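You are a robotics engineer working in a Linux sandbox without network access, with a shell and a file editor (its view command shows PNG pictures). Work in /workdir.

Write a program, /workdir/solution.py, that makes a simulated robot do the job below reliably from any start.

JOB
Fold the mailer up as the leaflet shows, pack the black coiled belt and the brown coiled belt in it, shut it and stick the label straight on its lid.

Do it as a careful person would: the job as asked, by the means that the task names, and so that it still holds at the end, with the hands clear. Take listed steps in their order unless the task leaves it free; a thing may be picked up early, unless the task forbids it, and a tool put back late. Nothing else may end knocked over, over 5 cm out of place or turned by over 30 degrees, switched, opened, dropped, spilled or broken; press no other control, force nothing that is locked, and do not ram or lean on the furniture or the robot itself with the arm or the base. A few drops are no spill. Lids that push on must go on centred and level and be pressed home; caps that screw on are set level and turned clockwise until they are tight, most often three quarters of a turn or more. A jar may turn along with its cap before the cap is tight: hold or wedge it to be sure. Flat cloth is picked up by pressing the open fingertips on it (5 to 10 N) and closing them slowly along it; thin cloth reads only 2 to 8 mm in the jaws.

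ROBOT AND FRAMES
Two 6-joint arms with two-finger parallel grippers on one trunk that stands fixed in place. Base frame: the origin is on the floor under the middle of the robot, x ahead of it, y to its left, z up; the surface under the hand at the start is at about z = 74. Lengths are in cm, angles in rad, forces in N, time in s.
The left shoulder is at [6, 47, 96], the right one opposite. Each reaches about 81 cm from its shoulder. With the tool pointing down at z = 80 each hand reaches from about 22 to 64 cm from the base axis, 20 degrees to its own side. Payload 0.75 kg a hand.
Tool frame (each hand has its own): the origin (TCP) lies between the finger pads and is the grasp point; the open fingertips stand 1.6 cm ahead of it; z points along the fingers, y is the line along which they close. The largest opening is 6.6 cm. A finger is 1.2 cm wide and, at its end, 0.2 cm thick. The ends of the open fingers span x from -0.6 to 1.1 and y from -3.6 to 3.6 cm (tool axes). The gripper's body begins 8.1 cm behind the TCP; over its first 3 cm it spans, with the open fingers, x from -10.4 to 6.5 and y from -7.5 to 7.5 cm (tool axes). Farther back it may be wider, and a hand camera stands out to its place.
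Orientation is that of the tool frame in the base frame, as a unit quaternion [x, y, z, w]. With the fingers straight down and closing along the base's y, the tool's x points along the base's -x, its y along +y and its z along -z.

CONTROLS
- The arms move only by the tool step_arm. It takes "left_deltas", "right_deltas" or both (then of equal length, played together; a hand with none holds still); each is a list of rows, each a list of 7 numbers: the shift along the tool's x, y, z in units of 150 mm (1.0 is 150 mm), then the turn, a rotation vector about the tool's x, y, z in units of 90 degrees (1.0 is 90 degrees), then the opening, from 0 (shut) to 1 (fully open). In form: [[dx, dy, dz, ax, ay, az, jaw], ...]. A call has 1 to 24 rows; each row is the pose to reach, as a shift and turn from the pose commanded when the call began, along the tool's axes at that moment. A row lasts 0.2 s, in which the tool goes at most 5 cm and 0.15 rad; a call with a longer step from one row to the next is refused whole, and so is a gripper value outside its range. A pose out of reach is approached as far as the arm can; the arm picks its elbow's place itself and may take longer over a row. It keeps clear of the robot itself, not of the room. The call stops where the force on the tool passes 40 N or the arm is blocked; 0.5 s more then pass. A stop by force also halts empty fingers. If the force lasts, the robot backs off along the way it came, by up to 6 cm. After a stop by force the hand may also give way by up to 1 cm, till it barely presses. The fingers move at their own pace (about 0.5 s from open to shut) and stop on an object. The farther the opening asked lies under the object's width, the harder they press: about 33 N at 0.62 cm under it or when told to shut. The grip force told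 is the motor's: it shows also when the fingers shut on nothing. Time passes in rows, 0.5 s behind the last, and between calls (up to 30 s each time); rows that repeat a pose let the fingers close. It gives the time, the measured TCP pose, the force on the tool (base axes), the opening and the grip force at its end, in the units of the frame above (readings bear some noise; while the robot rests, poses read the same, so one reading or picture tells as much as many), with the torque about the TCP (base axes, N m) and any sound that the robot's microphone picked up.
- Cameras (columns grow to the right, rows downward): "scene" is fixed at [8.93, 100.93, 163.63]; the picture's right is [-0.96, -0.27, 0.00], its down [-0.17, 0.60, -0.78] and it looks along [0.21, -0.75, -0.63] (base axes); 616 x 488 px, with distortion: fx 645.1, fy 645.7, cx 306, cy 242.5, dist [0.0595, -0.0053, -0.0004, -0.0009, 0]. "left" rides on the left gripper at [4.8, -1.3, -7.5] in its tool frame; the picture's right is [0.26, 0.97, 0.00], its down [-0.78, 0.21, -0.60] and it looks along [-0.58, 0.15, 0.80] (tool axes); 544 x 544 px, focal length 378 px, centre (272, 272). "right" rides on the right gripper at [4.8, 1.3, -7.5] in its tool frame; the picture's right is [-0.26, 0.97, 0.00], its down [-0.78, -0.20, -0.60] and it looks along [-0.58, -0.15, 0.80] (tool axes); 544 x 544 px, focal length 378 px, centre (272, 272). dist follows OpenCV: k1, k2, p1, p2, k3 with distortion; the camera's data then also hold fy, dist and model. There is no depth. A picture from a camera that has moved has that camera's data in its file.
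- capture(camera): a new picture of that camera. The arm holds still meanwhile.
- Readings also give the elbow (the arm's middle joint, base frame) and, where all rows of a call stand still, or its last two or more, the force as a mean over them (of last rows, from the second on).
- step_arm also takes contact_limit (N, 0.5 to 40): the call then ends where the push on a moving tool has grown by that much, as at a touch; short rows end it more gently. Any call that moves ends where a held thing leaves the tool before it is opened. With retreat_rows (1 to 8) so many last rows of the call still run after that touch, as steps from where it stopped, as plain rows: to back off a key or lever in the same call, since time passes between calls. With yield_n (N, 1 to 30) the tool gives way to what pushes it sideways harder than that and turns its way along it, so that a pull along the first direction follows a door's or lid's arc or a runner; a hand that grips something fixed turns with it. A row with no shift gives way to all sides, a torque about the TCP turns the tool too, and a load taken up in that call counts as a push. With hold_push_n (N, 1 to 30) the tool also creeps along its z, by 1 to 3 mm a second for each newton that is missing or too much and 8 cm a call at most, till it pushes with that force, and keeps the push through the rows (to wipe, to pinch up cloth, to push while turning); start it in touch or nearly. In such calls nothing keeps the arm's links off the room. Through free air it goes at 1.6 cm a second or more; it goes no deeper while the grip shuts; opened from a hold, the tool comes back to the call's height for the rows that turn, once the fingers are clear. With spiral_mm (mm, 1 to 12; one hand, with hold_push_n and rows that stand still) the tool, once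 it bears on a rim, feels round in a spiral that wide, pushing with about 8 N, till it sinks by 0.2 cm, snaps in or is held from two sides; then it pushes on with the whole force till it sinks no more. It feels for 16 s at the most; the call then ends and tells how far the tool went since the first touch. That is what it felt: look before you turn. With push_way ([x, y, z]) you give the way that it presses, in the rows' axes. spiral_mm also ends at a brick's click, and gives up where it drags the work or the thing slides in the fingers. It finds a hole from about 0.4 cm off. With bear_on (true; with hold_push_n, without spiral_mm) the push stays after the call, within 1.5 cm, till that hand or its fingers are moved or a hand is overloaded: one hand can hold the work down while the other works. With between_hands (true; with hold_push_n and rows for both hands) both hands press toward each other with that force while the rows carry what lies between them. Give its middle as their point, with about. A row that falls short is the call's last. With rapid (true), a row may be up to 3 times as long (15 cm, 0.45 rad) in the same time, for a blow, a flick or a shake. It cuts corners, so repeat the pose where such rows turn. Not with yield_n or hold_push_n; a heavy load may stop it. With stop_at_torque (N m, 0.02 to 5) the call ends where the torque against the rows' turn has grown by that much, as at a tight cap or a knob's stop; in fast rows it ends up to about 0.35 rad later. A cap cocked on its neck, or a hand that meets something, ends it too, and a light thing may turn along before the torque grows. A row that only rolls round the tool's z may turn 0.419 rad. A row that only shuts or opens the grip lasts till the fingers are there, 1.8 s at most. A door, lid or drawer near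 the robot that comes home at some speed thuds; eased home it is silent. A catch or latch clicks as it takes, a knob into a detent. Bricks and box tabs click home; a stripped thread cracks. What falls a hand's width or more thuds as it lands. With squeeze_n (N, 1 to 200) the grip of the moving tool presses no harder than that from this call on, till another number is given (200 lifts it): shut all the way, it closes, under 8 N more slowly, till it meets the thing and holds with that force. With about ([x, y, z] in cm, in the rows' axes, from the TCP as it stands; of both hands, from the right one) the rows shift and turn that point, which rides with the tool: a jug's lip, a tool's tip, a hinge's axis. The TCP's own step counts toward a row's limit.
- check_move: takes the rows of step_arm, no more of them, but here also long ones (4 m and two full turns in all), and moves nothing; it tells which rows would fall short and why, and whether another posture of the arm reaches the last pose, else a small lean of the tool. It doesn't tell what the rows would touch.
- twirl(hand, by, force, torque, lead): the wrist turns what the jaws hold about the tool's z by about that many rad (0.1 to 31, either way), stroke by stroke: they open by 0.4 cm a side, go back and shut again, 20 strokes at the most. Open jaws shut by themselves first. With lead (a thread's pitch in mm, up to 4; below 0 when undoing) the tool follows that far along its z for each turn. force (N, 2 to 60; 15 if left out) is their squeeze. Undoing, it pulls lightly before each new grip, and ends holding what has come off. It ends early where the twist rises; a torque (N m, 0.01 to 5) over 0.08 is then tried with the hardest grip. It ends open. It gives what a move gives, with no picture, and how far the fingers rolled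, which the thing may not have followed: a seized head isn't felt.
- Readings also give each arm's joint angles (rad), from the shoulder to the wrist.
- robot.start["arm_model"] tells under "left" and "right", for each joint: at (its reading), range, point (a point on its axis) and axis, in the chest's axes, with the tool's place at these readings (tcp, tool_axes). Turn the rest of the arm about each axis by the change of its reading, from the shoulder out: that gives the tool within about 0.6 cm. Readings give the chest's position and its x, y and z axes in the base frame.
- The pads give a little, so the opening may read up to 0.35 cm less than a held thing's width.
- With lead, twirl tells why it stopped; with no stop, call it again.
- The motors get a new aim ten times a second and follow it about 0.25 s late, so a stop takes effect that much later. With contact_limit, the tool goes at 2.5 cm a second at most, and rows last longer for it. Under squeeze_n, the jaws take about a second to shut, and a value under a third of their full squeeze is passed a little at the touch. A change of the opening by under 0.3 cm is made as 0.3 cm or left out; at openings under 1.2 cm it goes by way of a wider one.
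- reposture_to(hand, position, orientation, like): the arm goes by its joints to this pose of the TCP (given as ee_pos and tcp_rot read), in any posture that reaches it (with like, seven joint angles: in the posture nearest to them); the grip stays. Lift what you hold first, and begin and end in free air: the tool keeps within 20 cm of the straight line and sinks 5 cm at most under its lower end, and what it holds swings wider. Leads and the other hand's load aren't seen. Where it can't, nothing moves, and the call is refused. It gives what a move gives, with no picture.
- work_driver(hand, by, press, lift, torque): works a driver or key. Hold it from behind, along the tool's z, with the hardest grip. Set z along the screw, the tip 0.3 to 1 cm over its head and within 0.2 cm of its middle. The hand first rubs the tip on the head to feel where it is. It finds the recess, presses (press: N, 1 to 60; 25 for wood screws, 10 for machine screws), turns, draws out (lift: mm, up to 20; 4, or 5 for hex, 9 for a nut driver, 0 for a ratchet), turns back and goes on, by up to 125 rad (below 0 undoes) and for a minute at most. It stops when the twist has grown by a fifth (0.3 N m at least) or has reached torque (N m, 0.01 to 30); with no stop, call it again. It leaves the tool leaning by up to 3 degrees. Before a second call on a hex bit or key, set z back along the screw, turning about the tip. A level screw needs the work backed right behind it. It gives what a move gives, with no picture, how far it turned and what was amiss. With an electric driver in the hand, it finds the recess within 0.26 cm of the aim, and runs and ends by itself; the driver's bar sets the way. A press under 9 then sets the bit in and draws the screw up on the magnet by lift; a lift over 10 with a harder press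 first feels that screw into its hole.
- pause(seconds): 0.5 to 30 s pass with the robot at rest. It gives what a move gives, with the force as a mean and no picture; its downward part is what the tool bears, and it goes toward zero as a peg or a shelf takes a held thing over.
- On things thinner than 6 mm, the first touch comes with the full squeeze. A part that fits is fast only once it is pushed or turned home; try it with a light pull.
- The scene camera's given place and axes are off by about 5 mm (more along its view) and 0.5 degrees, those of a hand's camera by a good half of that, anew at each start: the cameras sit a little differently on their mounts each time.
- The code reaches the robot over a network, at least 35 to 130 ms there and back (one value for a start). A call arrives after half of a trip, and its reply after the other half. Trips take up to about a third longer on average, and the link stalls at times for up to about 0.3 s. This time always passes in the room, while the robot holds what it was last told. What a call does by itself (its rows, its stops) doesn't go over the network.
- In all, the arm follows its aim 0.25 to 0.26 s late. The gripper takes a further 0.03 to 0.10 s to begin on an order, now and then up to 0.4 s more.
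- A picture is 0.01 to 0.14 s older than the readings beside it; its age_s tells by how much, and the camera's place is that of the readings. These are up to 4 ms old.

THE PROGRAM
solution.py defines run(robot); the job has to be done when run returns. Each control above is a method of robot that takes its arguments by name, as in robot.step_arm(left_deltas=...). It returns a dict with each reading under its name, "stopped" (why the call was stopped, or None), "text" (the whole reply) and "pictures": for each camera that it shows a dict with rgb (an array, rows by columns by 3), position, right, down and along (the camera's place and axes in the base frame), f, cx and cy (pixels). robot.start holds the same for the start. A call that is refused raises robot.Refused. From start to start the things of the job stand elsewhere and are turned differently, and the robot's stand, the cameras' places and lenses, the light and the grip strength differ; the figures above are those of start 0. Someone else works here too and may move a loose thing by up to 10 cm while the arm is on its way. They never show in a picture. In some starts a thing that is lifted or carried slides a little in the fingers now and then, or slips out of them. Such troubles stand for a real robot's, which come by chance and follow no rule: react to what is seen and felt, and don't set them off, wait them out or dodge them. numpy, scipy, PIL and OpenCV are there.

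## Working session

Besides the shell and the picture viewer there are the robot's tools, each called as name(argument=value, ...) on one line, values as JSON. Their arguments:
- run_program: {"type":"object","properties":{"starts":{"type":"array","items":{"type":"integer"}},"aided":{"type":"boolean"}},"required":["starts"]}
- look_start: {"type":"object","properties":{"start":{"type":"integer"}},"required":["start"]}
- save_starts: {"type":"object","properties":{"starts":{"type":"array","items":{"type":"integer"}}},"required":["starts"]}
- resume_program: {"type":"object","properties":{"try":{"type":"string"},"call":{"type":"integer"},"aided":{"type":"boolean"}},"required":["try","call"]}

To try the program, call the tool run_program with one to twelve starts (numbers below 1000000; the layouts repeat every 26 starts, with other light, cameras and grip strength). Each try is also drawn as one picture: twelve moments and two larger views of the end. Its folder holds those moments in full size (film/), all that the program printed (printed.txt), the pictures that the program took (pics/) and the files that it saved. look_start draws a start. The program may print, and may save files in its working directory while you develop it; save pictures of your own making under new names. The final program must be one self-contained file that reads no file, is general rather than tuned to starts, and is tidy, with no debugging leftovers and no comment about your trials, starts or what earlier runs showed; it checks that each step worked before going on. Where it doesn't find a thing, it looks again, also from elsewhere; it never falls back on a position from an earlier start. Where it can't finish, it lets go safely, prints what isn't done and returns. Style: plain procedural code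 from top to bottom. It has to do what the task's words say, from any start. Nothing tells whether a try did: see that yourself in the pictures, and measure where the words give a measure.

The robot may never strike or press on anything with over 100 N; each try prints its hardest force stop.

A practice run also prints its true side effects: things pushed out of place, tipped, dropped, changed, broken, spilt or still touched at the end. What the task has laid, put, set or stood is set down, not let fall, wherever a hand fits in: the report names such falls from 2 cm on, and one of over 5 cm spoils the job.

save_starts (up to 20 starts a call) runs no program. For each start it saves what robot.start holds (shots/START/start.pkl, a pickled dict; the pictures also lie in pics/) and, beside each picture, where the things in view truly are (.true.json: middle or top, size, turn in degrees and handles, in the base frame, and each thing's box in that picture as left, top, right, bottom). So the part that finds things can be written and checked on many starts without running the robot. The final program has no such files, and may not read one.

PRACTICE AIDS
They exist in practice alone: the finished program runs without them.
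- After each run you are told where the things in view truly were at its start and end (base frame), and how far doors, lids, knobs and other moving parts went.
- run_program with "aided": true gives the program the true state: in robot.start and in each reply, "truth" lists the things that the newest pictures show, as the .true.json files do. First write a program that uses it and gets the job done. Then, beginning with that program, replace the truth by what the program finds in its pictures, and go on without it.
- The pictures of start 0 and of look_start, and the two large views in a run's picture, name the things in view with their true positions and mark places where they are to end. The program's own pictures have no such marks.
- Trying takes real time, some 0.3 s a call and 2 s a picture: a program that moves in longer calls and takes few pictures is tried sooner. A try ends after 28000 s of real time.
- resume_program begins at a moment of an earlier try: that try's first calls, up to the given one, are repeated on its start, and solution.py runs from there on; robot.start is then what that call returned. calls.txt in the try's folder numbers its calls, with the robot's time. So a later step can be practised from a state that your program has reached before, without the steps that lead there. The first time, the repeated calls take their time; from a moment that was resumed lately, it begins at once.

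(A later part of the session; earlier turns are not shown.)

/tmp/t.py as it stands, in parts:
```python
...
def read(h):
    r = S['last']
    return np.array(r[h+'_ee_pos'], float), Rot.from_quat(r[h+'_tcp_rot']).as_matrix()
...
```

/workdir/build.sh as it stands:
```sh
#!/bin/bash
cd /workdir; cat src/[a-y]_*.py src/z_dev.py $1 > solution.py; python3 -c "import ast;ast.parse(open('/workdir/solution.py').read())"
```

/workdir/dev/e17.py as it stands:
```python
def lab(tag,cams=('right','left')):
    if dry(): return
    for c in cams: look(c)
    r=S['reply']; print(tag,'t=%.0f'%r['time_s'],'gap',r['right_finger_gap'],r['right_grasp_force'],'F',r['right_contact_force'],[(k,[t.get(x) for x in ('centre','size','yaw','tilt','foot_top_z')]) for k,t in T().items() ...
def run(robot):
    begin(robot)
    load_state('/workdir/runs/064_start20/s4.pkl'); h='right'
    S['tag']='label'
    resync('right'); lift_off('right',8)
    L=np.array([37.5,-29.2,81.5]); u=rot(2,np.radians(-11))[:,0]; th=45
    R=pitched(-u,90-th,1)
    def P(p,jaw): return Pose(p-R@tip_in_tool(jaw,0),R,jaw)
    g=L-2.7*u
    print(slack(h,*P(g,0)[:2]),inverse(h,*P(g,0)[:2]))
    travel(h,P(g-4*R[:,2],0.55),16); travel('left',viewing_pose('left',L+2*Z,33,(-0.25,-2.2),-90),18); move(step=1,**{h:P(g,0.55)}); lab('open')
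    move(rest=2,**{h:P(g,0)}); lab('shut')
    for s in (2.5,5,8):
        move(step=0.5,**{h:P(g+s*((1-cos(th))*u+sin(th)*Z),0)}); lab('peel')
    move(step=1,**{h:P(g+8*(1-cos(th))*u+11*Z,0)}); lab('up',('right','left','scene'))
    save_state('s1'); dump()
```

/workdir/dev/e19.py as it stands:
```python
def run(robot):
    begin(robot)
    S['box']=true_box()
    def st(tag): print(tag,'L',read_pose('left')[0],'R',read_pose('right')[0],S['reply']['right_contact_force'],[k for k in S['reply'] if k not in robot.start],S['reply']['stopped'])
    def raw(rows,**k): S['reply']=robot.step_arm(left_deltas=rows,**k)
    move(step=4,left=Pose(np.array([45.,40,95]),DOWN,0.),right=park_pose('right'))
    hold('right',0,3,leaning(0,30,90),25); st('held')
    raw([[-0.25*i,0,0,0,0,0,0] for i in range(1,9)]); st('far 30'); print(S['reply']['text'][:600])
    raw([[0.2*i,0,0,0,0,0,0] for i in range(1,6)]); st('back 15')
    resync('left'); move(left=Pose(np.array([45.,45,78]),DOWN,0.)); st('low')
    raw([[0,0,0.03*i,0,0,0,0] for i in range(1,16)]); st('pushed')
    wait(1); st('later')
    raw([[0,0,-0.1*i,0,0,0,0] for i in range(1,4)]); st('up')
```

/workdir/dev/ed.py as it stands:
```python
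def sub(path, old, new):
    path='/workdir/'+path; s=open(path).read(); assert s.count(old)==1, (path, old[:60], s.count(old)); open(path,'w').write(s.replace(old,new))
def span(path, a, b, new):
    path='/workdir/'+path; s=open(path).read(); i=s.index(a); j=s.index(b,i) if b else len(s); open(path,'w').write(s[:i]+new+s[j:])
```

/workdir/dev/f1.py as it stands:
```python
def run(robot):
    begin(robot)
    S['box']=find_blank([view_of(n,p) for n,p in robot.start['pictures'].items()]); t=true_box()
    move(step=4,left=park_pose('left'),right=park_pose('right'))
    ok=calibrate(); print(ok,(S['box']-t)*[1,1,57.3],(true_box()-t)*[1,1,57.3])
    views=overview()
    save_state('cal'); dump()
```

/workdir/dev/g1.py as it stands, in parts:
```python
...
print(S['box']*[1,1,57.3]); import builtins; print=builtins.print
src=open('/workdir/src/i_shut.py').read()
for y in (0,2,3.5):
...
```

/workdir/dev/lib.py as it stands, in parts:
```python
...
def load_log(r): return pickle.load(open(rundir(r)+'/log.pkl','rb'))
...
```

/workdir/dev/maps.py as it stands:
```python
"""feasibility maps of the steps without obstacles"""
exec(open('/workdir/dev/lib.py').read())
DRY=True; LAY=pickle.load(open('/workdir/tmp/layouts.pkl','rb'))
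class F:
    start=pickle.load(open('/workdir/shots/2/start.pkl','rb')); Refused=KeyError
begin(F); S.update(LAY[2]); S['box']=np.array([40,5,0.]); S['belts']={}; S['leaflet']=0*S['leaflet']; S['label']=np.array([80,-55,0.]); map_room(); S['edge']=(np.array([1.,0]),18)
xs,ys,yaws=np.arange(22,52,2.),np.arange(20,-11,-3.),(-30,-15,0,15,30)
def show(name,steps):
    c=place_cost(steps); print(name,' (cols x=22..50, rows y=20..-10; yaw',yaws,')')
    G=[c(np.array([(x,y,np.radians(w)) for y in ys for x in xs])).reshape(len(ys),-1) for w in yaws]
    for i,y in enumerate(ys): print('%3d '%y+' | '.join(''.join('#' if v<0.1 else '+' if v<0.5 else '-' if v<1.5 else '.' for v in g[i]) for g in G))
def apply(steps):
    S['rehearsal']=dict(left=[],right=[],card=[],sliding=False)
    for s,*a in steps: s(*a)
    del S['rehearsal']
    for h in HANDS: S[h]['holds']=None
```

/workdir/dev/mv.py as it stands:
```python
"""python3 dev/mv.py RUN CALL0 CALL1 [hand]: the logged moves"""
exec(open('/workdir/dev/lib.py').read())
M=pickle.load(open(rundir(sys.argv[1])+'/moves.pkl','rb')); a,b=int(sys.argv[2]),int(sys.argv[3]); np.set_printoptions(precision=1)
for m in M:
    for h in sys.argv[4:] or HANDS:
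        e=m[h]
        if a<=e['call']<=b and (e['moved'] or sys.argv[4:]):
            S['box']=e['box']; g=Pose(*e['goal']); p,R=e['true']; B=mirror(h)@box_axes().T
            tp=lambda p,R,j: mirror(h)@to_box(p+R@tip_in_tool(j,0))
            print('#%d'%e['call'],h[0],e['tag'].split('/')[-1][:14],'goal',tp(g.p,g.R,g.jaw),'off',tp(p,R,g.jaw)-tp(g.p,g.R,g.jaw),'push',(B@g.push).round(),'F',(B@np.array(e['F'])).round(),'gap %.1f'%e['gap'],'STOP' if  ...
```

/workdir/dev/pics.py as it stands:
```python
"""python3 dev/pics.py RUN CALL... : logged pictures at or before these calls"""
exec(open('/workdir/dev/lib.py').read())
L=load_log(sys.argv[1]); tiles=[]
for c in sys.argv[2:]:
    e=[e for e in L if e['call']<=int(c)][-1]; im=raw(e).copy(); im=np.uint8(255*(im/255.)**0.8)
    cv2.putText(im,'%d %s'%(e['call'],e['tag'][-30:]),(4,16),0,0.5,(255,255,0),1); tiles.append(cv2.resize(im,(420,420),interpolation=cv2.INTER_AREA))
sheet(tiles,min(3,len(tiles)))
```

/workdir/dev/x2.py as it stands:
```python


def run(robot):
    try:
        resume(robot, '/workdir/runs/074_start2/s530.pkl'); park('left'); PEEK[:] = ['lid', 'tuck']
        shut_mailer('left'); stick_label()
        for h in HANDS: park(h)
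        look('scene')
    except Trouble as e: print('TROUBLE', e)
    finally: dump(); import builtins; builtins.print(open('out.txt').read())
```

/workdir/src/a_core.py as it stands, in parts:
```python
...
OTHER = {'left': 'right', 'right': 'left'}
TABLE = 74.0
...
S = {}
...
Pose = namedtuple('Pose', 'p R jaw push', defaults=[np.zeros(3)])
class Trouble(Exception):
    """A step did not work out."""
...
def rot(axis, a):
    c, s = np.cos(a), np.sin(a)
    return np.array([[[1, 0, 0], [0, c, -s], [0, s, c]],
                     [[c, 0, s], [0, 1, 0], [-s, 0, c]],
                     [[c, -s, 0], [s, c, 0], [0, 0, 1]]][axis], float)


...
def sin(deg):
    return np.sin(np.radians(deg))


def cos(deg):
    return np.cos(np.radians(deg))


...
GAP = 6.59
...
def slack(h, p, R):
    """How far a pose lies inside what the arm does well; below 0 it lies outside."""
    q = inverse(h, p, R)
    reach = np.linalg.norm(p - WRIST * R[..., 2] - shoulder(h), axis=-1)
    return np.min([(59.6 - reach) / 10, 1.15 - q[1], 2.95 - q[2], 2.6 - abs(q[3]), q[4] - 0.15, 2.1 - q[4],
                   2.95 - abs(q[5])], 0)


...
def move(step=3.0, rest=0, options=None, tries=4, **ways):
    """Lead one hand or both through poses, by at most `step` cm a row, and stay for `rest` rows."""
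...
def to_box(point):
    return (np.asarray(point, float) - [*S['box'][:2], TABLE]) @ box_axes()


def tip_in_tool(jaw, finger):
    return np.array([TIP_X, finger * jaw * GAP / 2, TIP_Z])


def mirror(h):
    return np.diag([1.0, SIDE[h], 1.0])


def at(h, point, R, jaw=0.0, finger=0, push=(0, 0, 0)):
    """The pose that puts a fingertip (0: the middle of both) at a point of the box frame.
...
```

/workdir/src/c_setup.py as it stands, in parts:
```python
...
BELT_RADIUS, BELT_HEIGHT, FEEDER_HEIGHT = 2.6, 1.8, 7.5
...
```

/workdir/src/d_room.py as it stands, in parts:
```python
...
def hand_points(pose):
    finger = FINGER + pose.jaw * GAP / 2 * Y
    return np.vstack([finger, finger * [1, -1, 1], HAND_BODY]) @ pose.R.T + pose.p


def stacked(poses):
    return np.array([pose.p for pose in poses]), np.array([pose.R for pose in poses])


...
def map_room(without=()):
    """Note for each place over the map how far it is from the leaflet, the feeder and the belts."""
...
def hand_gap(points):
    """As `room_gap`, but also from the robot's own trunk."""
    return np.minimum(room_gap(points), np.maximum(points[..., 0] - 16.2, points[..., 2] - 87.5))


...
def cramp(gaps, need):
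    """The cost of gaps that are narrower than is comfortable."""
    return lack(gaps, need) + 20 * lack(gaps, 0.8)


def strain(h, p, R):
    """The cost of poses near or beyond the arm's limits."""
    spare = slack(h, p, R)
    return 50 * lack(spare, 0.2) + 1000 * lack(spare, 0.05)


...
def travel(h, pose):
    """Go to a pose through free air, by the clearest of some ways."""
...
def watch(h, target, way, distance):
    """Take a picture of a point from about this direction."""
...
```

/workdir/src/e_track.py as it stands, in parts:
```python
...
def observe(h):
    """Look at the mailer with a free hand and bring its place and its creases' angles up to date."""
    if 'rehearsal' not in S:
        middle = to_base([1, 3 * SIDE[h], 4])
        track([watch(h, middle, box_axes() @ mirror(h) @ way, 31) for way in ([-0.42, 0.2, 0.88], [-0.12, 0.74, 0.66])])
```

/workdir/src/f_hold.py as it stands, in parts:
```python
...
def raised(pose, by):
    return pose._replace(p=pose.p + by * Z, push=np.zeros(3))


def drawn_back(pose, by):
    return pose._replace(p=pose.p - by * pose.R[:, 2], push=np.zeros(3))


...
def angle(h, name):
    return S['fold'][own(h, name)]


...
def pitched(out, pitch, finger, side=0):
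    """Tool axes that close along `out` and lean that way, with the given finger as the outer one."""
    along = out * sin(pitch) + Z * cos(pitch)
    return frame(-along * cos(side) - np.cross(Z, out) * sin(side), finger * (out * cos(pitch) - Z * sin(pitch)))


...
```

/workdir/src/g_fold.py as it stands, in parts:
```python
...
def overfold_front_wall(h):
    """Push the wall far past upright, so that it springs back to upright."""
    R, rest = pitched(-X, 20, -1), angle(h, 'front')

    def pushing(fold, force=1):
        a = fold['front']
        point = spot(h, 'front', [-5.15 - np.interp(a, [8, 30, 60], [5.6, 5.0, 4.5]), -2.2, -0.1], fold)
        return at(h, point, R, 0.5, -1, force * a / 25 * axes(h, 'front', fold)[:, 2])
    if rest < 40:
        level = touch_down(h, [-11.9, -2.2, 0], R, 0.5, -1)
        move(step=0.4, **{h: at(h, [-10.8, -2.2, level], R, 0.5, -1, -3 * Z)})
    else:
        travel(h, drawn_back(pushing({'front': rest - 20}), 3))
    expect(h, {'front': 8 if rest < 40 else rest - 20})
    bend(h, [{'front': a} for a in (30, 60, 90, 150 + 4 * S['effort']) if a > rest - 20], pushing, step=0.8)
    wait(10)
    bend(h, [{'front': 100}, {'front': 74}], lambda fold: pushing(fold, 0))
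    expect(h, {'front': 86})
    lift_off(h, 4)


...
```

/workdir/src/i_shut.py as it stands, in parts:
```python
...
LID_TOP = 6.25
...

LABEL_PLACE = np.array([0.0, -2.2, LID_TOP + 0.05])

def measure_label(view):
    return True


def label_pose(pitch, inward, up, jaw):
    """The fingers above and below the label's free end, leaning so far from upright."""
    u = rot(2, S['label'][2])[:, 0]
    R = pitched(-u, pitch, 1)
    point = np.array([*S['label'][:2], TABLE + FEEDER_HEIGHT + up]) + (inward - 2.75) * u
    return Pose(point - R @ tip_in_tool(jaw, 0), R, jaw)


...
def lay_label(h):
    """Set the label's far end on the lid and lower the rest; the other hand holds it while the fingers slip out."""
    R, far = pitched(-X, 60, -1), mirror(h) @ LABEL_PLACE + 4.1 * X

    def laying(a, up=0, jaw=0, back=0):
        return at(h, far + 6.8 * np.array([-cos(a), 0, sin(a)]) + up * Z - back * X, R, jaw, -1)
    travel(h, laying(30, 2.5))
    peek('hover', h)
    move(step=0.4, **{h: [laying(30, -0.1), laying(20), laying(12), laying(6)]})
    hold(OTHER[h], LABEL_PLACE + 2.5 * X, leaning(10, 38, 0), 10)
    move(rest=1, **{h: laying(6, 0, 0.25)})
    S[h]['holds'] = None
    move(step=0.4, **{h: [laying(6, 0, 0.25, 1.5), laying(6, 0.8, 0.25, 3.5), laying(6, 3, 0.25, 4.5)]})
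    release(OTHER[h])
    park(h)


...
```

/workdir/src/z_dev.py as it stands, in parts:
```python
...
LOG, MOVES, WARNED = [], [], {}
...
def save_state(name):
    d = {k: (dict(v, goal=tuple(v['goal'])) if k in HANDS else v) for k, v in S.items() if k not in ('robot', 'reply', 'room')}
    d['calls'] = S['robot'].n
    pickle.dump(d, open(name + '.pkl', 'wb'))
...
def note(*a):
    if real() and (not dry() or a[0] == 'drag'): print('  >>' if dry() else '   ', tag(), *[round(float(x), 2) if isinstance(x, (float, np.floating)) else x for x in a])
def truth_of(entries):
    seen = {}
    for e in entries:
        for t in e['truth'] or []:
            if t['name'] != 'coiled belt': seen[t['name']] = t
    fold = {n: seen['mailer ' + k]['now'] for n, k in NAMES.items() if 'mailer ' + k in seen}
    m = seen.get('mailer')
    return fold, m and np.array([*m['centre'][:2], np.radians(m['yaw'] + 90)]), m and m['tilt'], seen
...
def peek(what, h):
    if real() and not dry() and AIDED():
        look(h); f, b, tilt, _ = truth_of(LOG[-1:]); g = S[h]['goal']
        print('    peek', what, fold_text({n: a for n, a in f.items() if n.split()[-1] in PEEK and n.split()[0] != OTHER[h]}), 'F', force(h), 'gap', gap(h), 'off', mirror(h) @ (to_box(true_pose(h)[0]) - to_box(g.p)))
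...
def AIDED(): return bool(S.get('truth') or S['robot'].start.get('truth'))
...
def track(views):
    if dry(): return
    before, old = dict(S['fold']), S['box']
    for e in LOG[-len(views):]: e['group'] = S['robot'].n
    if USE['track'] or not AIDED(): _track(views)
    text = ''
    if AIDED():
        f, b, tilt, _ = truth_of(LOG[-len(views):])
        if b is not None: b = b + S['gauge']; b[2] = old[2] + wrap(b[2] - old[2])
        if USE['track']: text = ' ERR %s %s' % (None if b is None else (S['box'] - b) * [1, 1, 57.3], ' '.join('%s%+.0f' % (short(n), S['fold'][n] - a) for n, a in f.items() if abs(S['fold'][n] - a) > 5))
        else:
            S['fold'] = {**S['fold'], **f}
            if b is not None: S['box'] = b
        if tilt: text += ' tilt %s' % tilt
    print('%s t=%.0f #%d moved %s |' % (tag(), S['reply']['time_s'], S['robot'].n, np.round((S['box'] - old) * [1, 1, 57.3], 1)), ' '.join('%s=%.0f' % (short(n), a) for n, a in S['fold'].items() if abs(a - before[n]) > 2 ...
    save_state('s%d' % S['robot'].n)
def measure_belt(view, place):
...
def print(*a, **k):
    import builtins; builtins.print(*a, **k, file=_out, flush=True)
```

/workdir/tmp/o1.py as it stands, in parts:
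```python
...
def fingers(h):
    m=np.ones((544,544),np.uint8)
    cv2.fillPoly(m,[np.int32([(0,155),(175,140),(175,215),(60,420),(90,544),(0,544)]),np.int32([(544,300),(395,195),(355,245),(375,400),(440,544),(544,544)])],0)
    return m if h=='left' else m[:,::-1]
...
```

resume_program(try="074_start2", call=530, aided=true)

```text
start 2: the program ran to its end; ended at 1484 s after 93 calls; force stops 0; side effects: none; picture: runs/077_start2/film.png
truly, at the start (base frame, cm): mailer middle [25.0, 2.1, 74.1], turned -92.0 degrees; coiled belt middle [50.4, 24.0, 74.9], turned 82.0 degrees; mailer inside top [25.4, 2.1, 74.3], turned -92.0 degrees; coiled belt middle [40.7, 21.7, 74.9], turned 128.0 degrees; label middle [32.5, -27.9, 81.5], turned -67.0 degrees; mailer right back ear middle [32.6, -8.9, 74.1], turned to 0.0 degrees (shut 90.0, open 0.0); mailer right lid wing middle [40.7, -8.2, 74.1], turned to 0.0 degrees (shut 90.0, open 0.0); mailer back wall middle [33.1, 1.9, 74.1], turned to -0.0 degrees (shut 90.0, open 0.0); mailer right outer wall middle [24.6, -9.7, 74.1], turned to -0.0 degrees (shut 90.0, open 0.0); mailer left back ear middle [33.3, 12.6, 74.1], turned to 0.0 degrees (shut 90.0, open 0.0); mailer left lid wing middle [41.4, 11.4, 74.1], turned to 0.0 degrees (shut 90.0, open 0.0); mailer right wall top middle [24.5, -13.0, 74.1], turned to -0.0 degrees (shut 90.0, open 0.0); mailer lid middle [41.0, 1.6, 74.1], turned to -0.0 degrees (shut 90.0, open 0.0); mailer right inner wall middle [24.4, -16.2, 74.1], turned to -0.0 degrees (shut 90.0, open 0.0); label feeder middle [36.4, -26.2, 77.7], turned -67.0 degrees; mailer left inner wall middle [25.6, 20.4, 74.1], turned to -0.0 degrees (shut 90.0, open 0.0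)
truly, at the end (base frame, cm): label middle [34.1, -27.2, 81.6], turned -67.0 degrees; label feeder middle [36.4, -26.2, 77.7], turned -67.0 degrees; mailer left wall top middle [35.1, 18.6, 80.1], turned to 85.9 degrees (shut 90.0, open 0.0); coiled belt middle [38.4, 35.8, 74.9], turned -130.0 degrees; mailer left outer wall middle [35.0, 18.9, 77.1], turned to 89.5 degrees (shut 90.0, open 0.0); mailer left inner wall middle [35.2, 18.2, 77.2], turned to 93.4 degrees (shut 90.0, open 0.0); mailer left lid wing middle [35.5, 17.5, 77.7], turned to 99.2 degrees (shut 90.0, open 0.0); mailer lid middle [37.1, 10.3, 79.8], turned to 91.5 degrees (shut 90.0, open 0.0); mailer front wall middle [32.0, 9.1, 77.1], turned to 89.3 degrees (shut 90.0, open 0.0); mailer tuck flap middle [32.3, 9.2, 77.0], turned to 88.1 degrees (shut 90.0, open 0.0); mailer back wall middle [42.0, 11.4, 77.1], turned to 91.2 degrees (shut 90.0, open 0.0); mailer right wall top middle [39.0, 2.0, 80.0], turned to 94.6 degrees (shut 90.0, open 0.0); mailer right inner wall middle [38.9, 2.3, 77.1], turned to 84.7 degrees (shut 90.0, open 0.0); mailer right outer wall middle [39.0, 1.7, 77.1], turned to 89.6 degrees (shut 90.0, open 0.0)
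truly, parts that move: mailer right back ear turns from 90 (shut) to 0 (open) degrees: 0 at the start, 0 to 0 on the way, 0 at the end; mailer right lid wing turns from 90 (shut) to 0 (open) degrees: 0 at the start, 0 to 99.4 on the way, 99.4 at the end; mailer back wall turns from 90 (shut) to 0 (open) degrees: -0 at the start, -0 to 91.3 on the way, 91.2 at the end; mailer right outer wall turns from 90 (shut) to 0 (open) degrees: -0 at the start, -0 to 89.6 on the way, 89.6 at the end; mailer left back ear turns from 90 (shut) to 0 (open) degrees: 0 at the start, 0 to 0 on the way, 0 at the end; mailer left lid wing turns from 90 (shut) to 0 (open) degrees: 0 at the start, 0 to 99.4 on the way, 99.2 at the end; mailer right wall top turns from 90 (shut) to 0 (open) degrees: -0 at the start, -0 to 94.8 on the way, 94.6 at the end; mailer lid turns from 90 (shut) to 0 (open) degrees: -0 at the start, -1.3 to 91.5 on the way, 91.5 at the end
    peek creased lid=68 tuck=67 F [ 0.4  -1.33  5.4 ] gap 0.0 off [-0.02  0.2  -0.19]
shut_mailer t=1328 #546 moved [0. 0. 0.] | lid=39 ri=84 
    peek astride lid=40 tuck=67 F [-0.51 -0.39  2.9 ] gap 5.11 off [-0.06  0.21 -0.06]
    peek pressed lid=51 tuck=73 F [ 2.56 -5.56 -1.1 ] gap 4.83 off [-0.15  0.03 -0.08]
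    peek bent lid=53 tuck=114 F [-0.76 -5.27  0.5 ] gap 3.56 off [0.05 0.02 0.11]
    peek in lid=71 tuck=113 F [-2.25 -1.2   3.5 ] gap 3.56 off [ 0.03 -0.02  0.05]
    peek down lid=90 tuck=90 F [ 0.91 -1.35  5.6 ] gap 5.22 off [ 0.32  0.38 -0.36]
shut_mailer t=1362 #564 moved [0. 0. 0.] | lw=99 rw=99 rt=95 
shut_mailer t=1389 #576 moved [0. 0. 0.] |  
stick_label t=1404 #582 moved [0. 0. 0.] |  
    stick_label/peel_label pitch 30
    peek hover lid=92 tuck=88 F [-2.74  6.64  1.3 ] gap 0.0 off [-0.09  0.12 -0.27]
stick_label t=1480 #619 moved [0. 0. 0.] |
```

```bash
cd /workdir; python3 dev/mv.py 077_start2 583 600 right; python3 dev/pics.py 077_start2 587 601; python3 - <<'E'
exec(open('/workdir/dev/lib.py').read())
import builtins; print=builtins.print
L=load_log('077_start2')
for e in L[-6:]: print(e['call'],e['tag'],[t for t in e['truth'] if 'label' in t['name']])
E
```

```text
#583 r travel goal [-15.3  36.   21.2] off [-0.1 -0.1 -0. ] push [0. 0. 0.] F [ 7. -3.  0.] gap 6.6 
#585 r travel goal [-18.1  36.8  11.2] off [-0.2  0.2 -0.3] push [0. 0. 0.] F [ 1. -1.  2.] gap 3.8 
#586 r pinch goal [-16.1  36.5   7.8] off [ 0.   0.1 -0.1] push [0. 0. 0.] F [-3.  1.  2.] gap 0.0 
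#587 r peel_label goal [-12.2  35.9  14.7] off [-0.1  0.1 -0.2] push [0. 0. 0.] F [ 1. -0. -5.] gap 0.0 
#588 r peel_label goal [-12.2  35.9  18.7] off [-0.1  0.1 -0.3] push [0. 0. 0.] F [ 1. -1. -4.] gap 0.0 
#589 r travel goal [-1.8  2.2 12.2] off [-0.1  0.1 -0.3] push [0. 0. 0.] F [-3.  7.  1.] gap 0.0 
#591 r lay_label goal [-2.7  2.2  7. ] off [ 0.1  0.3 -0.4] push [0. 0. 0.] F [-1.  1.  2.] gap 0.0 
#592 r travel goal [-2.7  2.2  7. ] off [ 0.1  0.3 -0.5] push [0. 0. 0.] F [-1.  1.  2.] gap 0.0 
#593 r touch_down goal [-2.7  2.2  7. ] off [ 0.1  0.3 -0.6] push [0. 0. 0.] F [-1.  1.  2.] gap 0.0 
#594 r touch_down goal [-2.7  2.2  7. ] off [ 0.1  0.3 -0.6] push [0. 0. 0.] F [-1.  1.  2.] gap 0.0 
#595 r hold goal [-2.7  2.2  7. ] off [ 0.1  0.3 -0.6] push [0. 0. 0.] F [-1.  1.  2.] gap 0.0 
#596 r lay_label goal [-2.3  2.2  7.7] off [ 0.2  0.3 -0.6] push [0. 0. 0.] F [-0. -1. -4.] gap 1.6 
#597 r lay_label goal [-6.8  2.2 10.7] off [ 0.2  0.3 -0.6] push [0. 0. 0.] F [ 4. -7. -4.] gap 1.6 
#598 r lift_off goal [-6.8  2.2 10.7] off [ 0.1  0.3 -0.5] push [0. 0. 0.] F [ 3. -6. -5.] gap 1.6 
#599 r travel goal [-19.9  39.1  25.1] off [ 0.  -0.  -0.1] push [0. 0. 0.] F [ 6. -2.  1.] gap 6.2 
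#600 r travel goal [-21.1  42.6  25.3] off [ 0.   0.  -0.3] push [0. 0. 0.] F [ 4. -1.  0.] gap 6.6 
582 stick_label [{'name': 'label', 'centre': [32.5, -27.9, 81.5], 'size': [6.0, 8.0, 0.0], 'yaw': -67.0, 'tilt': 0, 'foot_top_z': [81.5, 81.6]}, {'name': 'label feeder', 'centre': [36.4, -26.2, 77.7], 'size': [12.0, 11.8, 7.5], 'yaw': -67.0, 'tilt': 0, 'foot_top_z': [74.0, 81.5]}]
584 stick_label/peel_label [{'name': 'label', 'centre': [32.5, -27.9, 81.5], 'size': [6.0, 8.0, 0.0], 'yaw': -67.0, 'tilt': 0, 'foot_top_z': [81.5, 81.6]}, {'name': 'label feeder', 'centre': [36.4, -26.2, 77.7], 'size': [12.0, 11.8, 7.5], 'yaw': -67.0, 'tilt': 0, 'foot_top_z': [74.0, 81.5]}]
590 stick_label/lay_label [{'name': 'label', 'centre': [34.1, -27.2, 81.6], 'size': [6.0, 8.0, 0.0], 'yaw': -67.0, 'tilt': 1, 'foot_top_z': [81.5, 81.8]}]
617 stick_label [{'name': 'label', 'centre': [34.1, -27.2, 81.6], 'size': [6.0, 8.0, 0.0], 'yaw': -67.0, 'tilt': 1, 'foot_top_z': [81.5, 81.8]}, {'name': 'label feeder', 'centre': [36.4, -26.2, 77.7], 'size': [12.0, 11.8, 7.5], 'yaw': -67.0, 'tilt': 0, 'foot_top_z': [74.0, 81.5]}]
619 stick_label [{'name': 'label', 'centre': [34.1, -27.2, 81.6], 'size': [6.0, 8.0, 0.0], 'yaw': -67.0, 'tilt': 1, 'foot_top_z': [81.5, 81.8]}, {'name': 'label feeder', 'centre': [36.4, -26.2, 77.7], 'size': [12.0, 11.8, 7.5], 'yaw': -67.0, 'tilt': 0, 'foot_top_z': [74.0, 81.5]}]
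622  [{'name': 'label', 'centre': [34.1, -27.2, 81.6], 'size': [6.0, 8.0, 0.0], 'yaw': -67.0, 'tilt': 1, 'foot_top_z': [81.5, 81.8]}, {'name': 'label feeder', 'centre': [36.4, -26.2, 77.7], 'size': [12.0, 11.8, 7.5], 'yaw': -67.0, 'tilt': 0, 'foot_top_z': [74.0, 81.5]}]
```

View /workdir/runs/077_start2/film.png

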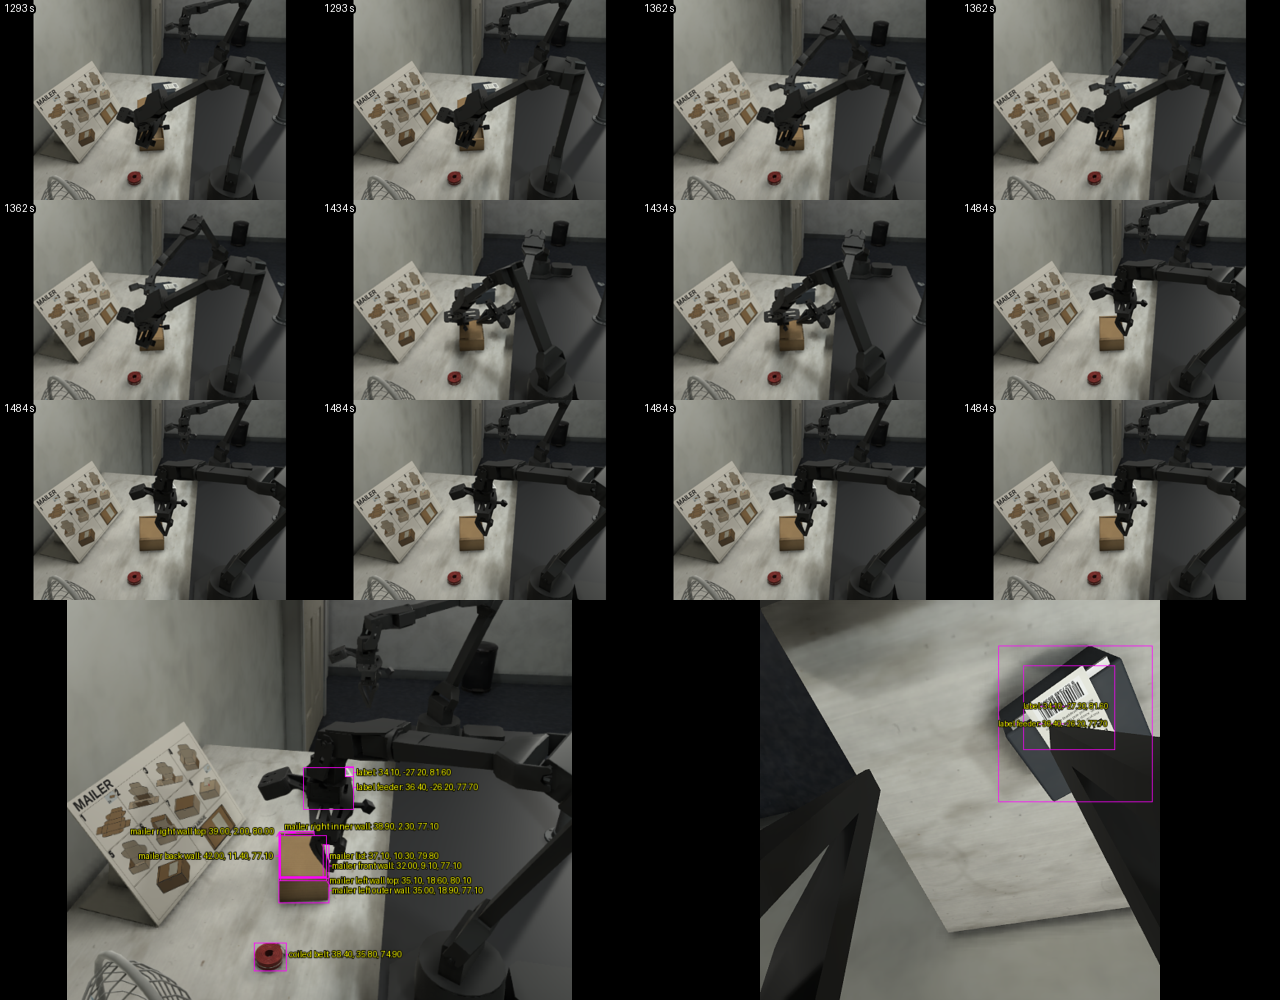

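```bash
cd /workdir; grep -l -i "label" dev/e*.py dev/s*.py dev/f1.py; grep -n -i -B1 -A22 "def peel" dev/e19.py dev/e18.py dev/e17.py | head -70; cat > dev/g2.py <<'E'
exec(open('/workdir/dev/maps.py').read())
import builtins; print=builtins.print
for k in range(26):
    lab=LAY[k]['label']; u=rot(2,lab[2])[:,0]; pt=np.array([*lab[:2],81.7])-2.75*u; row=[]
    for pitch in (20,30,40,50,60):
        row.append(' '.join('%4.2f'%max(slack('right',pt-R@tip_in_tool(0.5,0),R) for R in [pitched(-u,pitch,1,side)]) for side in (-30,0,30)))
    print('%2d'%k,np.round(lab*[1,1,57.3]),' | '.join(row))
E
python3 dev/g2.py
```

```text
dev/e17.py
dev/e18.py
 0 [ 38. -31. -11.] 0.73 0.38 0.14 | 0.73 0.37 -0.04 | 0.70 0.47 -0.50 | 0.65 0.42 -0.38 | 0.58 0.41 -0.25
 1 [ 44. -32. -38.] 0.49 0.63 -0.07 | 0.48 0.66 0.16 | 0.45 0.73 0.40 | 0.41 0.69 0.47 | 0.35 0.60 0.48
 2 [ 32. -28.  23.] 0.62 0.17 0.09 | 0.54 0.05 0.02 | 0.46 0.18 0.19 | 0.41 0.10 0.12 | 0.39 0.05 0.08
 3 [ 34. -30.  19.] 0.61 0.17 0.09 | 0.52 0.02 0.00 | 0.45 0.18 0.21 | 0.40 0.02 0.14 | 0.37 -0.01 0.10
 4 [ 41. -32.  37.] 0.45 0.22 0.09 | 0.41 -0.02 -0.16 | 0.37 0.17 0.19 | 0.30 0.07 0.52 | 0.16 -0.01 0.54
 5 [ 54. -35.  -5.] 0.52 0.42 0.43 | 0.56 0.22 0.14 | 0.56 0.16 0.13 | 0.54 0.32 0.18 | 0.50 0.22 -0.05
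 6 [ 61. -34. -31.] -0.02 0.47 0.16 | 0.09 0.50 -0.08 | 0.12 0.51 -0.07 | 0.12 0.49 -0.04 | 0.10 0.44 -0.04
 7 [ 56. -20.   8.] 0.31 0.56 0.47 | 0.37 0.34 0.29 | 0.39 0.21 -0.14 | 0.39 0.27 0.21 | 0.36 0.39 -0.08
 8 [ 52. -28. -10.] 0.42 0.52 0.22 | 0.44 0.40 0.05 | 0.45 0.38 -0.10 | 0.43 0.48 -0.46 | 0.39 0.63 -0.49
 9 [ 32. -29.  -7.] 0.80 0.39 -0.05 | 0.79 0.41 -0.31 | 0.75 0.37 -0.38 | 0.69 0.34 -0.18 | 0.61 0.34 -0.03
10 [ 57. -33.  17.] 0.58 0.42 0.51 | 0.58 0.14 0.19 | 0.53 -0.13 -0.17 | 0.58 -0.46 0.24 | 0.56 -0.49 0.56
11 [ 52. -31. -22.] 0.38 0.58 0.09 | 0.40 0.50 -0.02 | 0.40 0.51 -0.41 | 0.38 0.60 -0.24 | 0.33 0.59 -0.17
12 [ 45. -28.  10.] 0.69 0.31 0.41 | 0.71 0.12 -0.10 | 0.70 0.15 0.29 | 0.67 0.23 0.23 | 0.60 0.08 0.04
13 [ 58. -28. -16.] 0.21 0.56 0.23 | 0.26 0.51 0.03 | 0.28 0.45 -0.19 | 0.28 0.51 -0.48 | 0.25 0.52 -0.37
14 [ 52. -16.  22.] 0.43 0.49 0.58 | 0.48 0.23 0.33 | 0.50 0.06 -0.17 | 0.49 0.19 0.37 | 0.45 0.01 0.23
15 [ 38. -24.  29.] 0.71 0.21 0.23 | 0.66 -0.02 -0.18 | 0.61 0.06 0.30 | 0.54 -0.18 0.37 | 0.50 -0.23 0.32
16 [ 45. -31. -33.] 0.47 0.61 -0.22 | 0.47 0.61 0.10 | 0.45 0.68 0.27 | 0.41 0.69 0.30 | 0.35 0.61 0.33
17 [ 33. -29.  14.] 0.68 0.22 0.10 | 0.60 0.15 0.08 | 0.54 0.21 0.13 | 0.50 0.14 0.05 | 0.48 0.11 -0.06
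18 [ 54. -32.  10.] 0.58 0.39 0.54 | 0.62 0.12 0.15 | 0.62 -0.01 -0.04 | 0.60 -0.07 0.43 | 0.56 -0.21 0.35
19 [ 49. -22. -36.] 0.10 0.55 0.04 | 0.11 0.54 0.17 | 0.09 0.51 0.36 | 0.06 0.46 0.55 | 0.01 0.39 0.56
20 [ 38. -29. -11.] 0.71 0.41 0.10 | 0.71 0.40 -0.21 | 0.68 0.50 -0.45 | 0.63 0.47 -0.27 | 0.56 0.45 -0.15
21 [ 41. -19. -23.] 0.38 0.70 -0.07 | 0.37 0.71 0.14 | 0.35 0.67 0.36 | 0.31 0.61 0.53 | 0.25 0.53 0.52
22 [ 30. -33.   0.] 0.63 0.30 0.01 | 0.57 0.23 0.02 | 0.53 0.16 -0.15 | 0.51 0.12 -0.41 | 0.51 0.12 -0.48
23 [ 50. -27.  17.] 0.64 0.34 0.47 | 0.67 0.08 0.06 | 0.66 0.00 0.05 | 0.65 -0.13 0.49 | 0.59 -0.24 0.35
24 [ 37. -29.   1.] 0.78 0.31 0.20 | 0.78 0.26 0.13 | 0.75 0.37 -0.08 | 0.70 0.34 -0.34 | 0.62 0.31 -0.47
25 [ 34. -32. -44.] 0.66 0.63 0.13 | 0.62 0.69 0.28 | 0.58 0.70 0.30 | 0.51 0.72 0.32 | 0.44 0.65 0.36
```

```bash
cd /workdir; cat dev/e17.py dev/e18.py; python3 dev/pics.py 077_start2 584
```

```text
def lab(tag,cams=('right','left')):
    if dry(): return
    for c in cams: look(c)
    r=S['reply']; print(tag,'t=%.0f'%r['time_s'],'gap',r['right_finger_gap'],r['right_grasp_force'],'F',r['right_contact_force'],[(k,[t.get(x) for x in ('centre','size','yaw','tilt','foot_top_z')]) for k,t in T().items() if 'label' in k])
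def run(robot):
    begin(robot)
    load_state('/workdir/runs/064_start20/s4.pkl'); h='right'
    S['tag']='label'
    resync('right'); lift_off('right',8)
    L=np.array([37.5,-29.2,81.5]); u=rot(2,np.radians(-11))[:,0]; th=45
    R=pitched(-u,90-th,1)
    def P(p,jaw): return Pose(p-R@tip_in_tool(jaw,0),R,jaw)
    g=L-2.7*u
    print(slack(h,*P(g,0)[:2]),inverse(h,*P(g,0)[:2]))
    travel(h,P(g-4*R[:,2],0.55),16); travel('left',viewing_pose('left',L+2*Z,33,(-0.25,-2.2),-90),18); move(step=1,**{h:P(g,0.55)}); lab('open')
    move(rest=2,**{h:P(g,0)}); lab('shut')
    for s in (2.5,5,8):
        move(step=0.5,**{h:P(g+s*((1-cos(th))*u+sin(th)*Z),0)}); lab('peel')
    move(step=1,**{h:P(g+8*(1-cos(th))*u+11*Z,0)}); lab('up',('right','left','scene'))
    save_state('s1'); dump()
def lab(tag,cams=('right','left')):
    if dry(): return
    for c in cams: look(c)
    r=S['reply']; t=T().get('label'); print(tag,'t=%.0f'%r['time_s'],'gap',r['right_finger_gap'],'F',force('right'),force('left'),'lid',now('lid'),t and (to_box(t['centre']),round(t['yaw']+90-np.degrees(S['box'][2])),t['tilt'],t['foot_top_z']))
def run(robot):
    begin(robot)
    load_state('/workdir/runs/067_start20/s1.pkl'); h='right'
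    S['tag']='home'
    RL=leaning(10,38,0)
    travel('left',at('left',[-3.3,3,10],RL),14)
    move(step=0.5,left=[at('left',[-3.3,3,7.0],RL),at('left',[-3.3,3,6.4],RL,push=-15*Z)]); lab('pressed',('left',))
    lift_off('left',5); lab('lifted',('left',))
    S['tag']='lay'
    travel('left',at('left',[2,8,14],RL,1.0))
    R=pitched(-X,60,-1); E=np.array([4.1,2.2,6.3])
    def P(a,up=0,jaw=0,back=0): return at(h,E+6.8*np.array([-cos(a),0,sin(a)])+up*Z-back*X,R,jaw,-1)
    travel(h,P(30,1.5),14); lab('hover')
    move(step=0.4,**{h:P(30,-0.1)}); lab('touch')
    move(step=0.4,**{h:[P(20),P(12),P(6)]}); lab('laid')
    S['tag']='press'
    move(left=at('left',[2.5,-2.2,9],RL)); move(step=0.5,left=[at('left',[2.5,-2.2,6.7],RL),at('left',[2.5,-2.2,6.5],RL,push=-10*Z)]); lab('held')
    move(**{h:P(6,0,0.25)}); lab('opened')
    move(step=0.4,**{h:P(6,0,0.25,1.5)}); lab('back')
    move(step=0.4,**{h:P(6,0.8,0.25,3.5)}); lab('back')
    save_state('s1'); dump()
```

View /workdir/tmp/s.png

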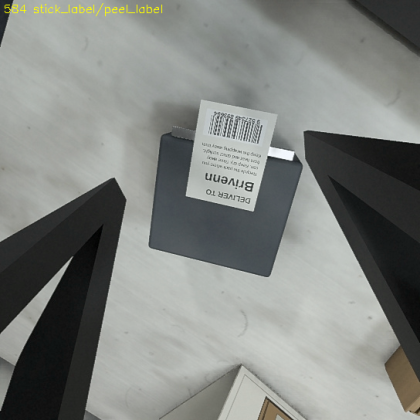

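```bash
cd /workdir; python3 - <<'E'
exec(open('/workdir/dev/ed.py').read())
span('src/i_shut.py','def label_pose(','    def laying(','''def peeling_pose(side, inward, up, jaw):
    """The fingers above and below the label's free end; the lower tip is so far in from it and so far above it."""
    u = rot(2, S['label'][2])[:, 0]
    R = pitched(-u, PEEL_PITCH, 1, side)
    point = np.array([*S['label'][:2], TABLE + FEEDER_HEIGHT + up]) + (inward - 4) * u
    return Pose(point - R @ tip_in_tool(jaw, 1), R, jaw)


def peeling_side():
    """How far the hand best leans to one side as it takes the label."""
    def cost(side):
        poses = [peeling_pose(side, *place, 0.5) for place in ((-2, 1), (1.1, -1.5), (3, 5))]
        return (strain('right', *stacked(poses)).max() + cramp(hand_gap(hand_points(poses[0])).min(), 1.5)
                + ((side - 5) / 40) ** 2)
    return min(range(-35, 36, 5), key=cost)


def peel_label(h):
    """Lift the label's free end, pinch it and peel it up, so that it stands straight out of the fingers."""
    middle = np.array([*S['label'][:2], TABLE + FEEDER_HEIGHT])
    if not measure_label(watch(h, middle, np.array([-0.1, 0, 1]), 24)):
        raise Trouble('the label is not where it was')
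    map_room()
    side = S['peeled'] = peeling_side()
    note('side', side)
    under = peeling_pose(side, 1.1, -1.5, 0.5)
    travel(h, drawn_back(under, 4))
    move(step=0.5, rest=2, **{h: [under, peeling_pose(side, 1.2, 0, 0.5), peeling_pose(side, 1.45, 0.5, 0.3),
                                  peeling_pose(side, 1.45, 0.5, 0.0)]})
    S[h]['holds'] = 'label'
    peek('pinched', h)
    move(step=0.5, **{h: peeling_pose(side, 1.45 + 7 * (1 - sin(PEEL_PITCH)), 0.5 + 7 * cos(PEEL_PITCH), 0.0)})
    move(step=1, **{h: raised(S[h]['goal'], 4)})


def lay_label(h):
    """Set the label's far end on the lid and lower the rest; the other hand holds it while the fingers slip out."""
    R, far = pitched(-X, 60, -1, -S.get('peeled', peeling_side())), mirror(h) @ LABEL_PLACE + 4.1 * X

''')
sub('src/i_shut.py',"LABEL_PLACE = np.array([0.0, -2.2, LID_TOP + 0.05])","LABEL_PLACE, PEEL_PITCH = np.array([0.0, -2.2, LID_TOP + 0.05]), 52")
sub('src/i_shut.py',"    peek('hover', h)\n","    peek('hover', h); observe(OTHER[h])\n")
sub('src/g_fold.py',"R, rest = pitched(-X, 20, -1), angle(h, 'front')","R, rest = pitched(-X, 20, -1, -8), angle(h, 'front')")
sub('src/z_dev.py',"    save_state('s%d' % S['robot'].n)","""    if 'peeled' in S and AIDED() and 'label' in truth_of(LOG[-2:])[3]:
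        t = truth_of(LOG[-2:])[3]['label']; print('    label', to_box(np.array(t['centre']) + [*S['gauge'][:2], 0]), round(t['yaw'] + 90 - np.degrees(S['box'][2])), t['tilt'], t['foot_top_z'])
    save_state('s%d' % S['robot'].n)""")
E
cat > dev/g2.py <<'E'
exec(open('/workdir/dev/maps.py').read())
import builtins; print=builtins.print
out=[]
for k in range(26):
    S.update(copy.deepcopy(LAY[k])); map_room(); s=peeling_side(); out.append('%d:%d(%.2f)'%(k,s,min(slack('right',*peeling_pose(s,*pl,0.5)[:2]) for pl in ((-2, 1), (1.1, -1.5), (3, 5)))))
print(*out)
S['box']=np.array([38,5,0.]); u=X
for s in (-25,0,25): print(s,pitched(-u,60,1,s)[:,2], at('right',[0,0,0],pitched(-X,60,-1,-s)).R[:,2])
print(pitched(-X,20,-1,-8)[:,2])
E
python3 dev/g2.py; ./build.sh dev/x2.py
```

```text
0:5(0.33) 1:5(0.69) 2:35(0.07) 3:35(0.09) 4:5(0.23) 5:0(0.24) 6:5(0.50) 7:0(0.25) 8:5(0.37) 9:-35(0.61) 10:15(0.17) 11:5(0.52) 12:-5(0.35) 13:5(0.41) 14:-5(0.21) 15:-10(0.26) 16:5(0.70) 17:35(-0.01) 18:-5(0.17) 19:5(0.48) 20:5(0.38) 21:5(0.62) 22:0(0.10) 23:-10(0.29) 24:5(0.23) 25:5(0.65)
-25 [ 0.78 -0.42 -0.45] [ 0.78 -0.42 -0.45]
0 [ 0.87  0.   -0.5 ] [ 0.87  0.   -0.5 ]
25 [ 0.78  0.42 -0.45] [ 0.78  0.42 -0.45]
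[ 0.34 -0.14 -0.93]
```

```bash
cd /workdir; python3 - <<'E'
exec(open('/workdir/dev/ed.py').read())
span('src/i_shut.py','def peeling_pose(','    def laying(','''def peeling_way(pitch, side):
    """Poses that run the lower finger under the label's free end, lift it, pinch it and peel the label up."""
    u = rot(2, S['label'][2])[:, 0]
    R, end = pitched(-u, pitch, 1, side), np.array([*S['label'][:2], TABLE + FEEDER_HEIGHT]) - 4 * u
    under, wide = end + 1.4 * (sin(pitch) * u - cos(pitch) * Z) - 0.6 * Z, (1.4 * cos(pitch) + 1.7) / sin(pitch) / GAP
    held = end + (2.35 - 1.1 * sin(pitch)) * u + 0.8 * cos(pitch) * Z
    way = [(under - 3 * R[:, 2], wide), (under, wide), (under + 1.5 * Z + 0.1 * u, wide), (held, 0.3), (held, 0.0),
           (held + 7 * ((1 - sin(pitch)) * u + cos(pitch) * Z), 0.0)]
    return [Pose(point - R @ tip_in_tool(jaw, 1), R, jaw) for point, jaw in way]


def peeling_lean():
    """How far the hand best leans back and to one side as it takes the label."""
    def cost(lean):
        way = peeling_way(*lean)
        return (strain('right', *stacked(way)).max() + cramp(hand_gap(hand_points(way[0])).min(), 1.2)
                + ((lean[0] - 52) / 25) ** 2 + ((lean[1] - 5) / 40) ** 2)
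    return min(((pitch, side) for pitch in range(36, 57, 4) for side in range(-35, 36, 5)), key=cost)


def peel_label(h):
    """Take the label so that it stands straight out of the fingers."""
    middle = np.array([*S['label'][:2], TABLE + FEEDER_HEIGHT])
    if not measure_label(watch(h, middle, np.array([-0.1, 0, 1]), 24)):
        raise Trouble('the label is not where it was')
    map_room()
    S['peeled'] = peeling_lean()
    note('lean', S['peeled'])
    first, *way, last = peeling_way(*S['peeled'])
    travel(h, first)
    move(step=0.5, rest=2, **{h: way})
    S[h]['holds'] = 'label'
    peek('pinched', h)
    move(step=0.5, **{h: last})
    move(step=1, **{h: raised(last, 4)})


def lay_label(h):
    """Set the label's far end on the lid and lower the rest; the other hand holds it while the fingers slip out."""
    R, far = pitched(-X, 60, -1, -(S.get('peeled') or peeling_lean())[1]), mirror(h) @ LABEL_PLACE + 4.1 * X

''')
sub('src/i_shut.py',"LABEL_PLACE, PEEL_PITCH = np.array([0.0, -2.2, LID_TOP + 0.05]), 52","LABEL_PLACE = np.array([0.0, -2.2, LID_TOP + 0.05])")
E
cat > dev/g2.py <<'E'
exec(open('/workdir/dev/maps.py').read())
import builtins; print=builtins.print
out=[]
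for k in range(26):
    S.update(copy.deepcopy(LAY[k])); map_room(); s=peeling_lean(); w=peeling_way(*s); out.append('%d:%s(%.2f %.1f)'%(k,s,slack('right',*stacked(w)).min(),hand_gap(hand_points(w[0])).min()))
print(*out)
E
python3 dev/g2.py; ./build.sh dev/x2.py
```

```text
0:(52, 5)(0.33 1.2) 1:(52, 10)(0.71 1.2) 2:(36, 20)(0.11 1.2) 3:(40, -5)(0.21 1.0) 4:(48, 5)(0.30 1.2) 5:(52, 0)(0.27 1.2) 6:(52, 0)(0.46 1.2) 7:(52, 0)(0.26 1.2) 8:(52, 10)(0.31 1.2) 9:(36, -20)(0.65 0.8) 10:(52, 10)(0.17 1.2) 11:(52, 0)(0.62 1.2) 12:(48, 0)(0.20 1.2) 13:(48, 5)(0.38 1.2) 14:(56, -5)(0.30 1.2) 15:(52, -10)(0.27 1.0) 16:(52, 0)(0.66 1.2) 17:(36, 0)(0.19 0.7) 18:(52, -10)(0.30 1.2) 19:(52, 5)(0.48 1.2) 20:(52, 5)(0.37 1.2) 21:(52, 5)(0.63 1.2) 22:(36, 0)(0.19 -0.8) 23:(52, -10)(0.32 1.0) 24:(52, 0)(0.30 1.2) 25:(56, 5)(0.66 1.2)
```

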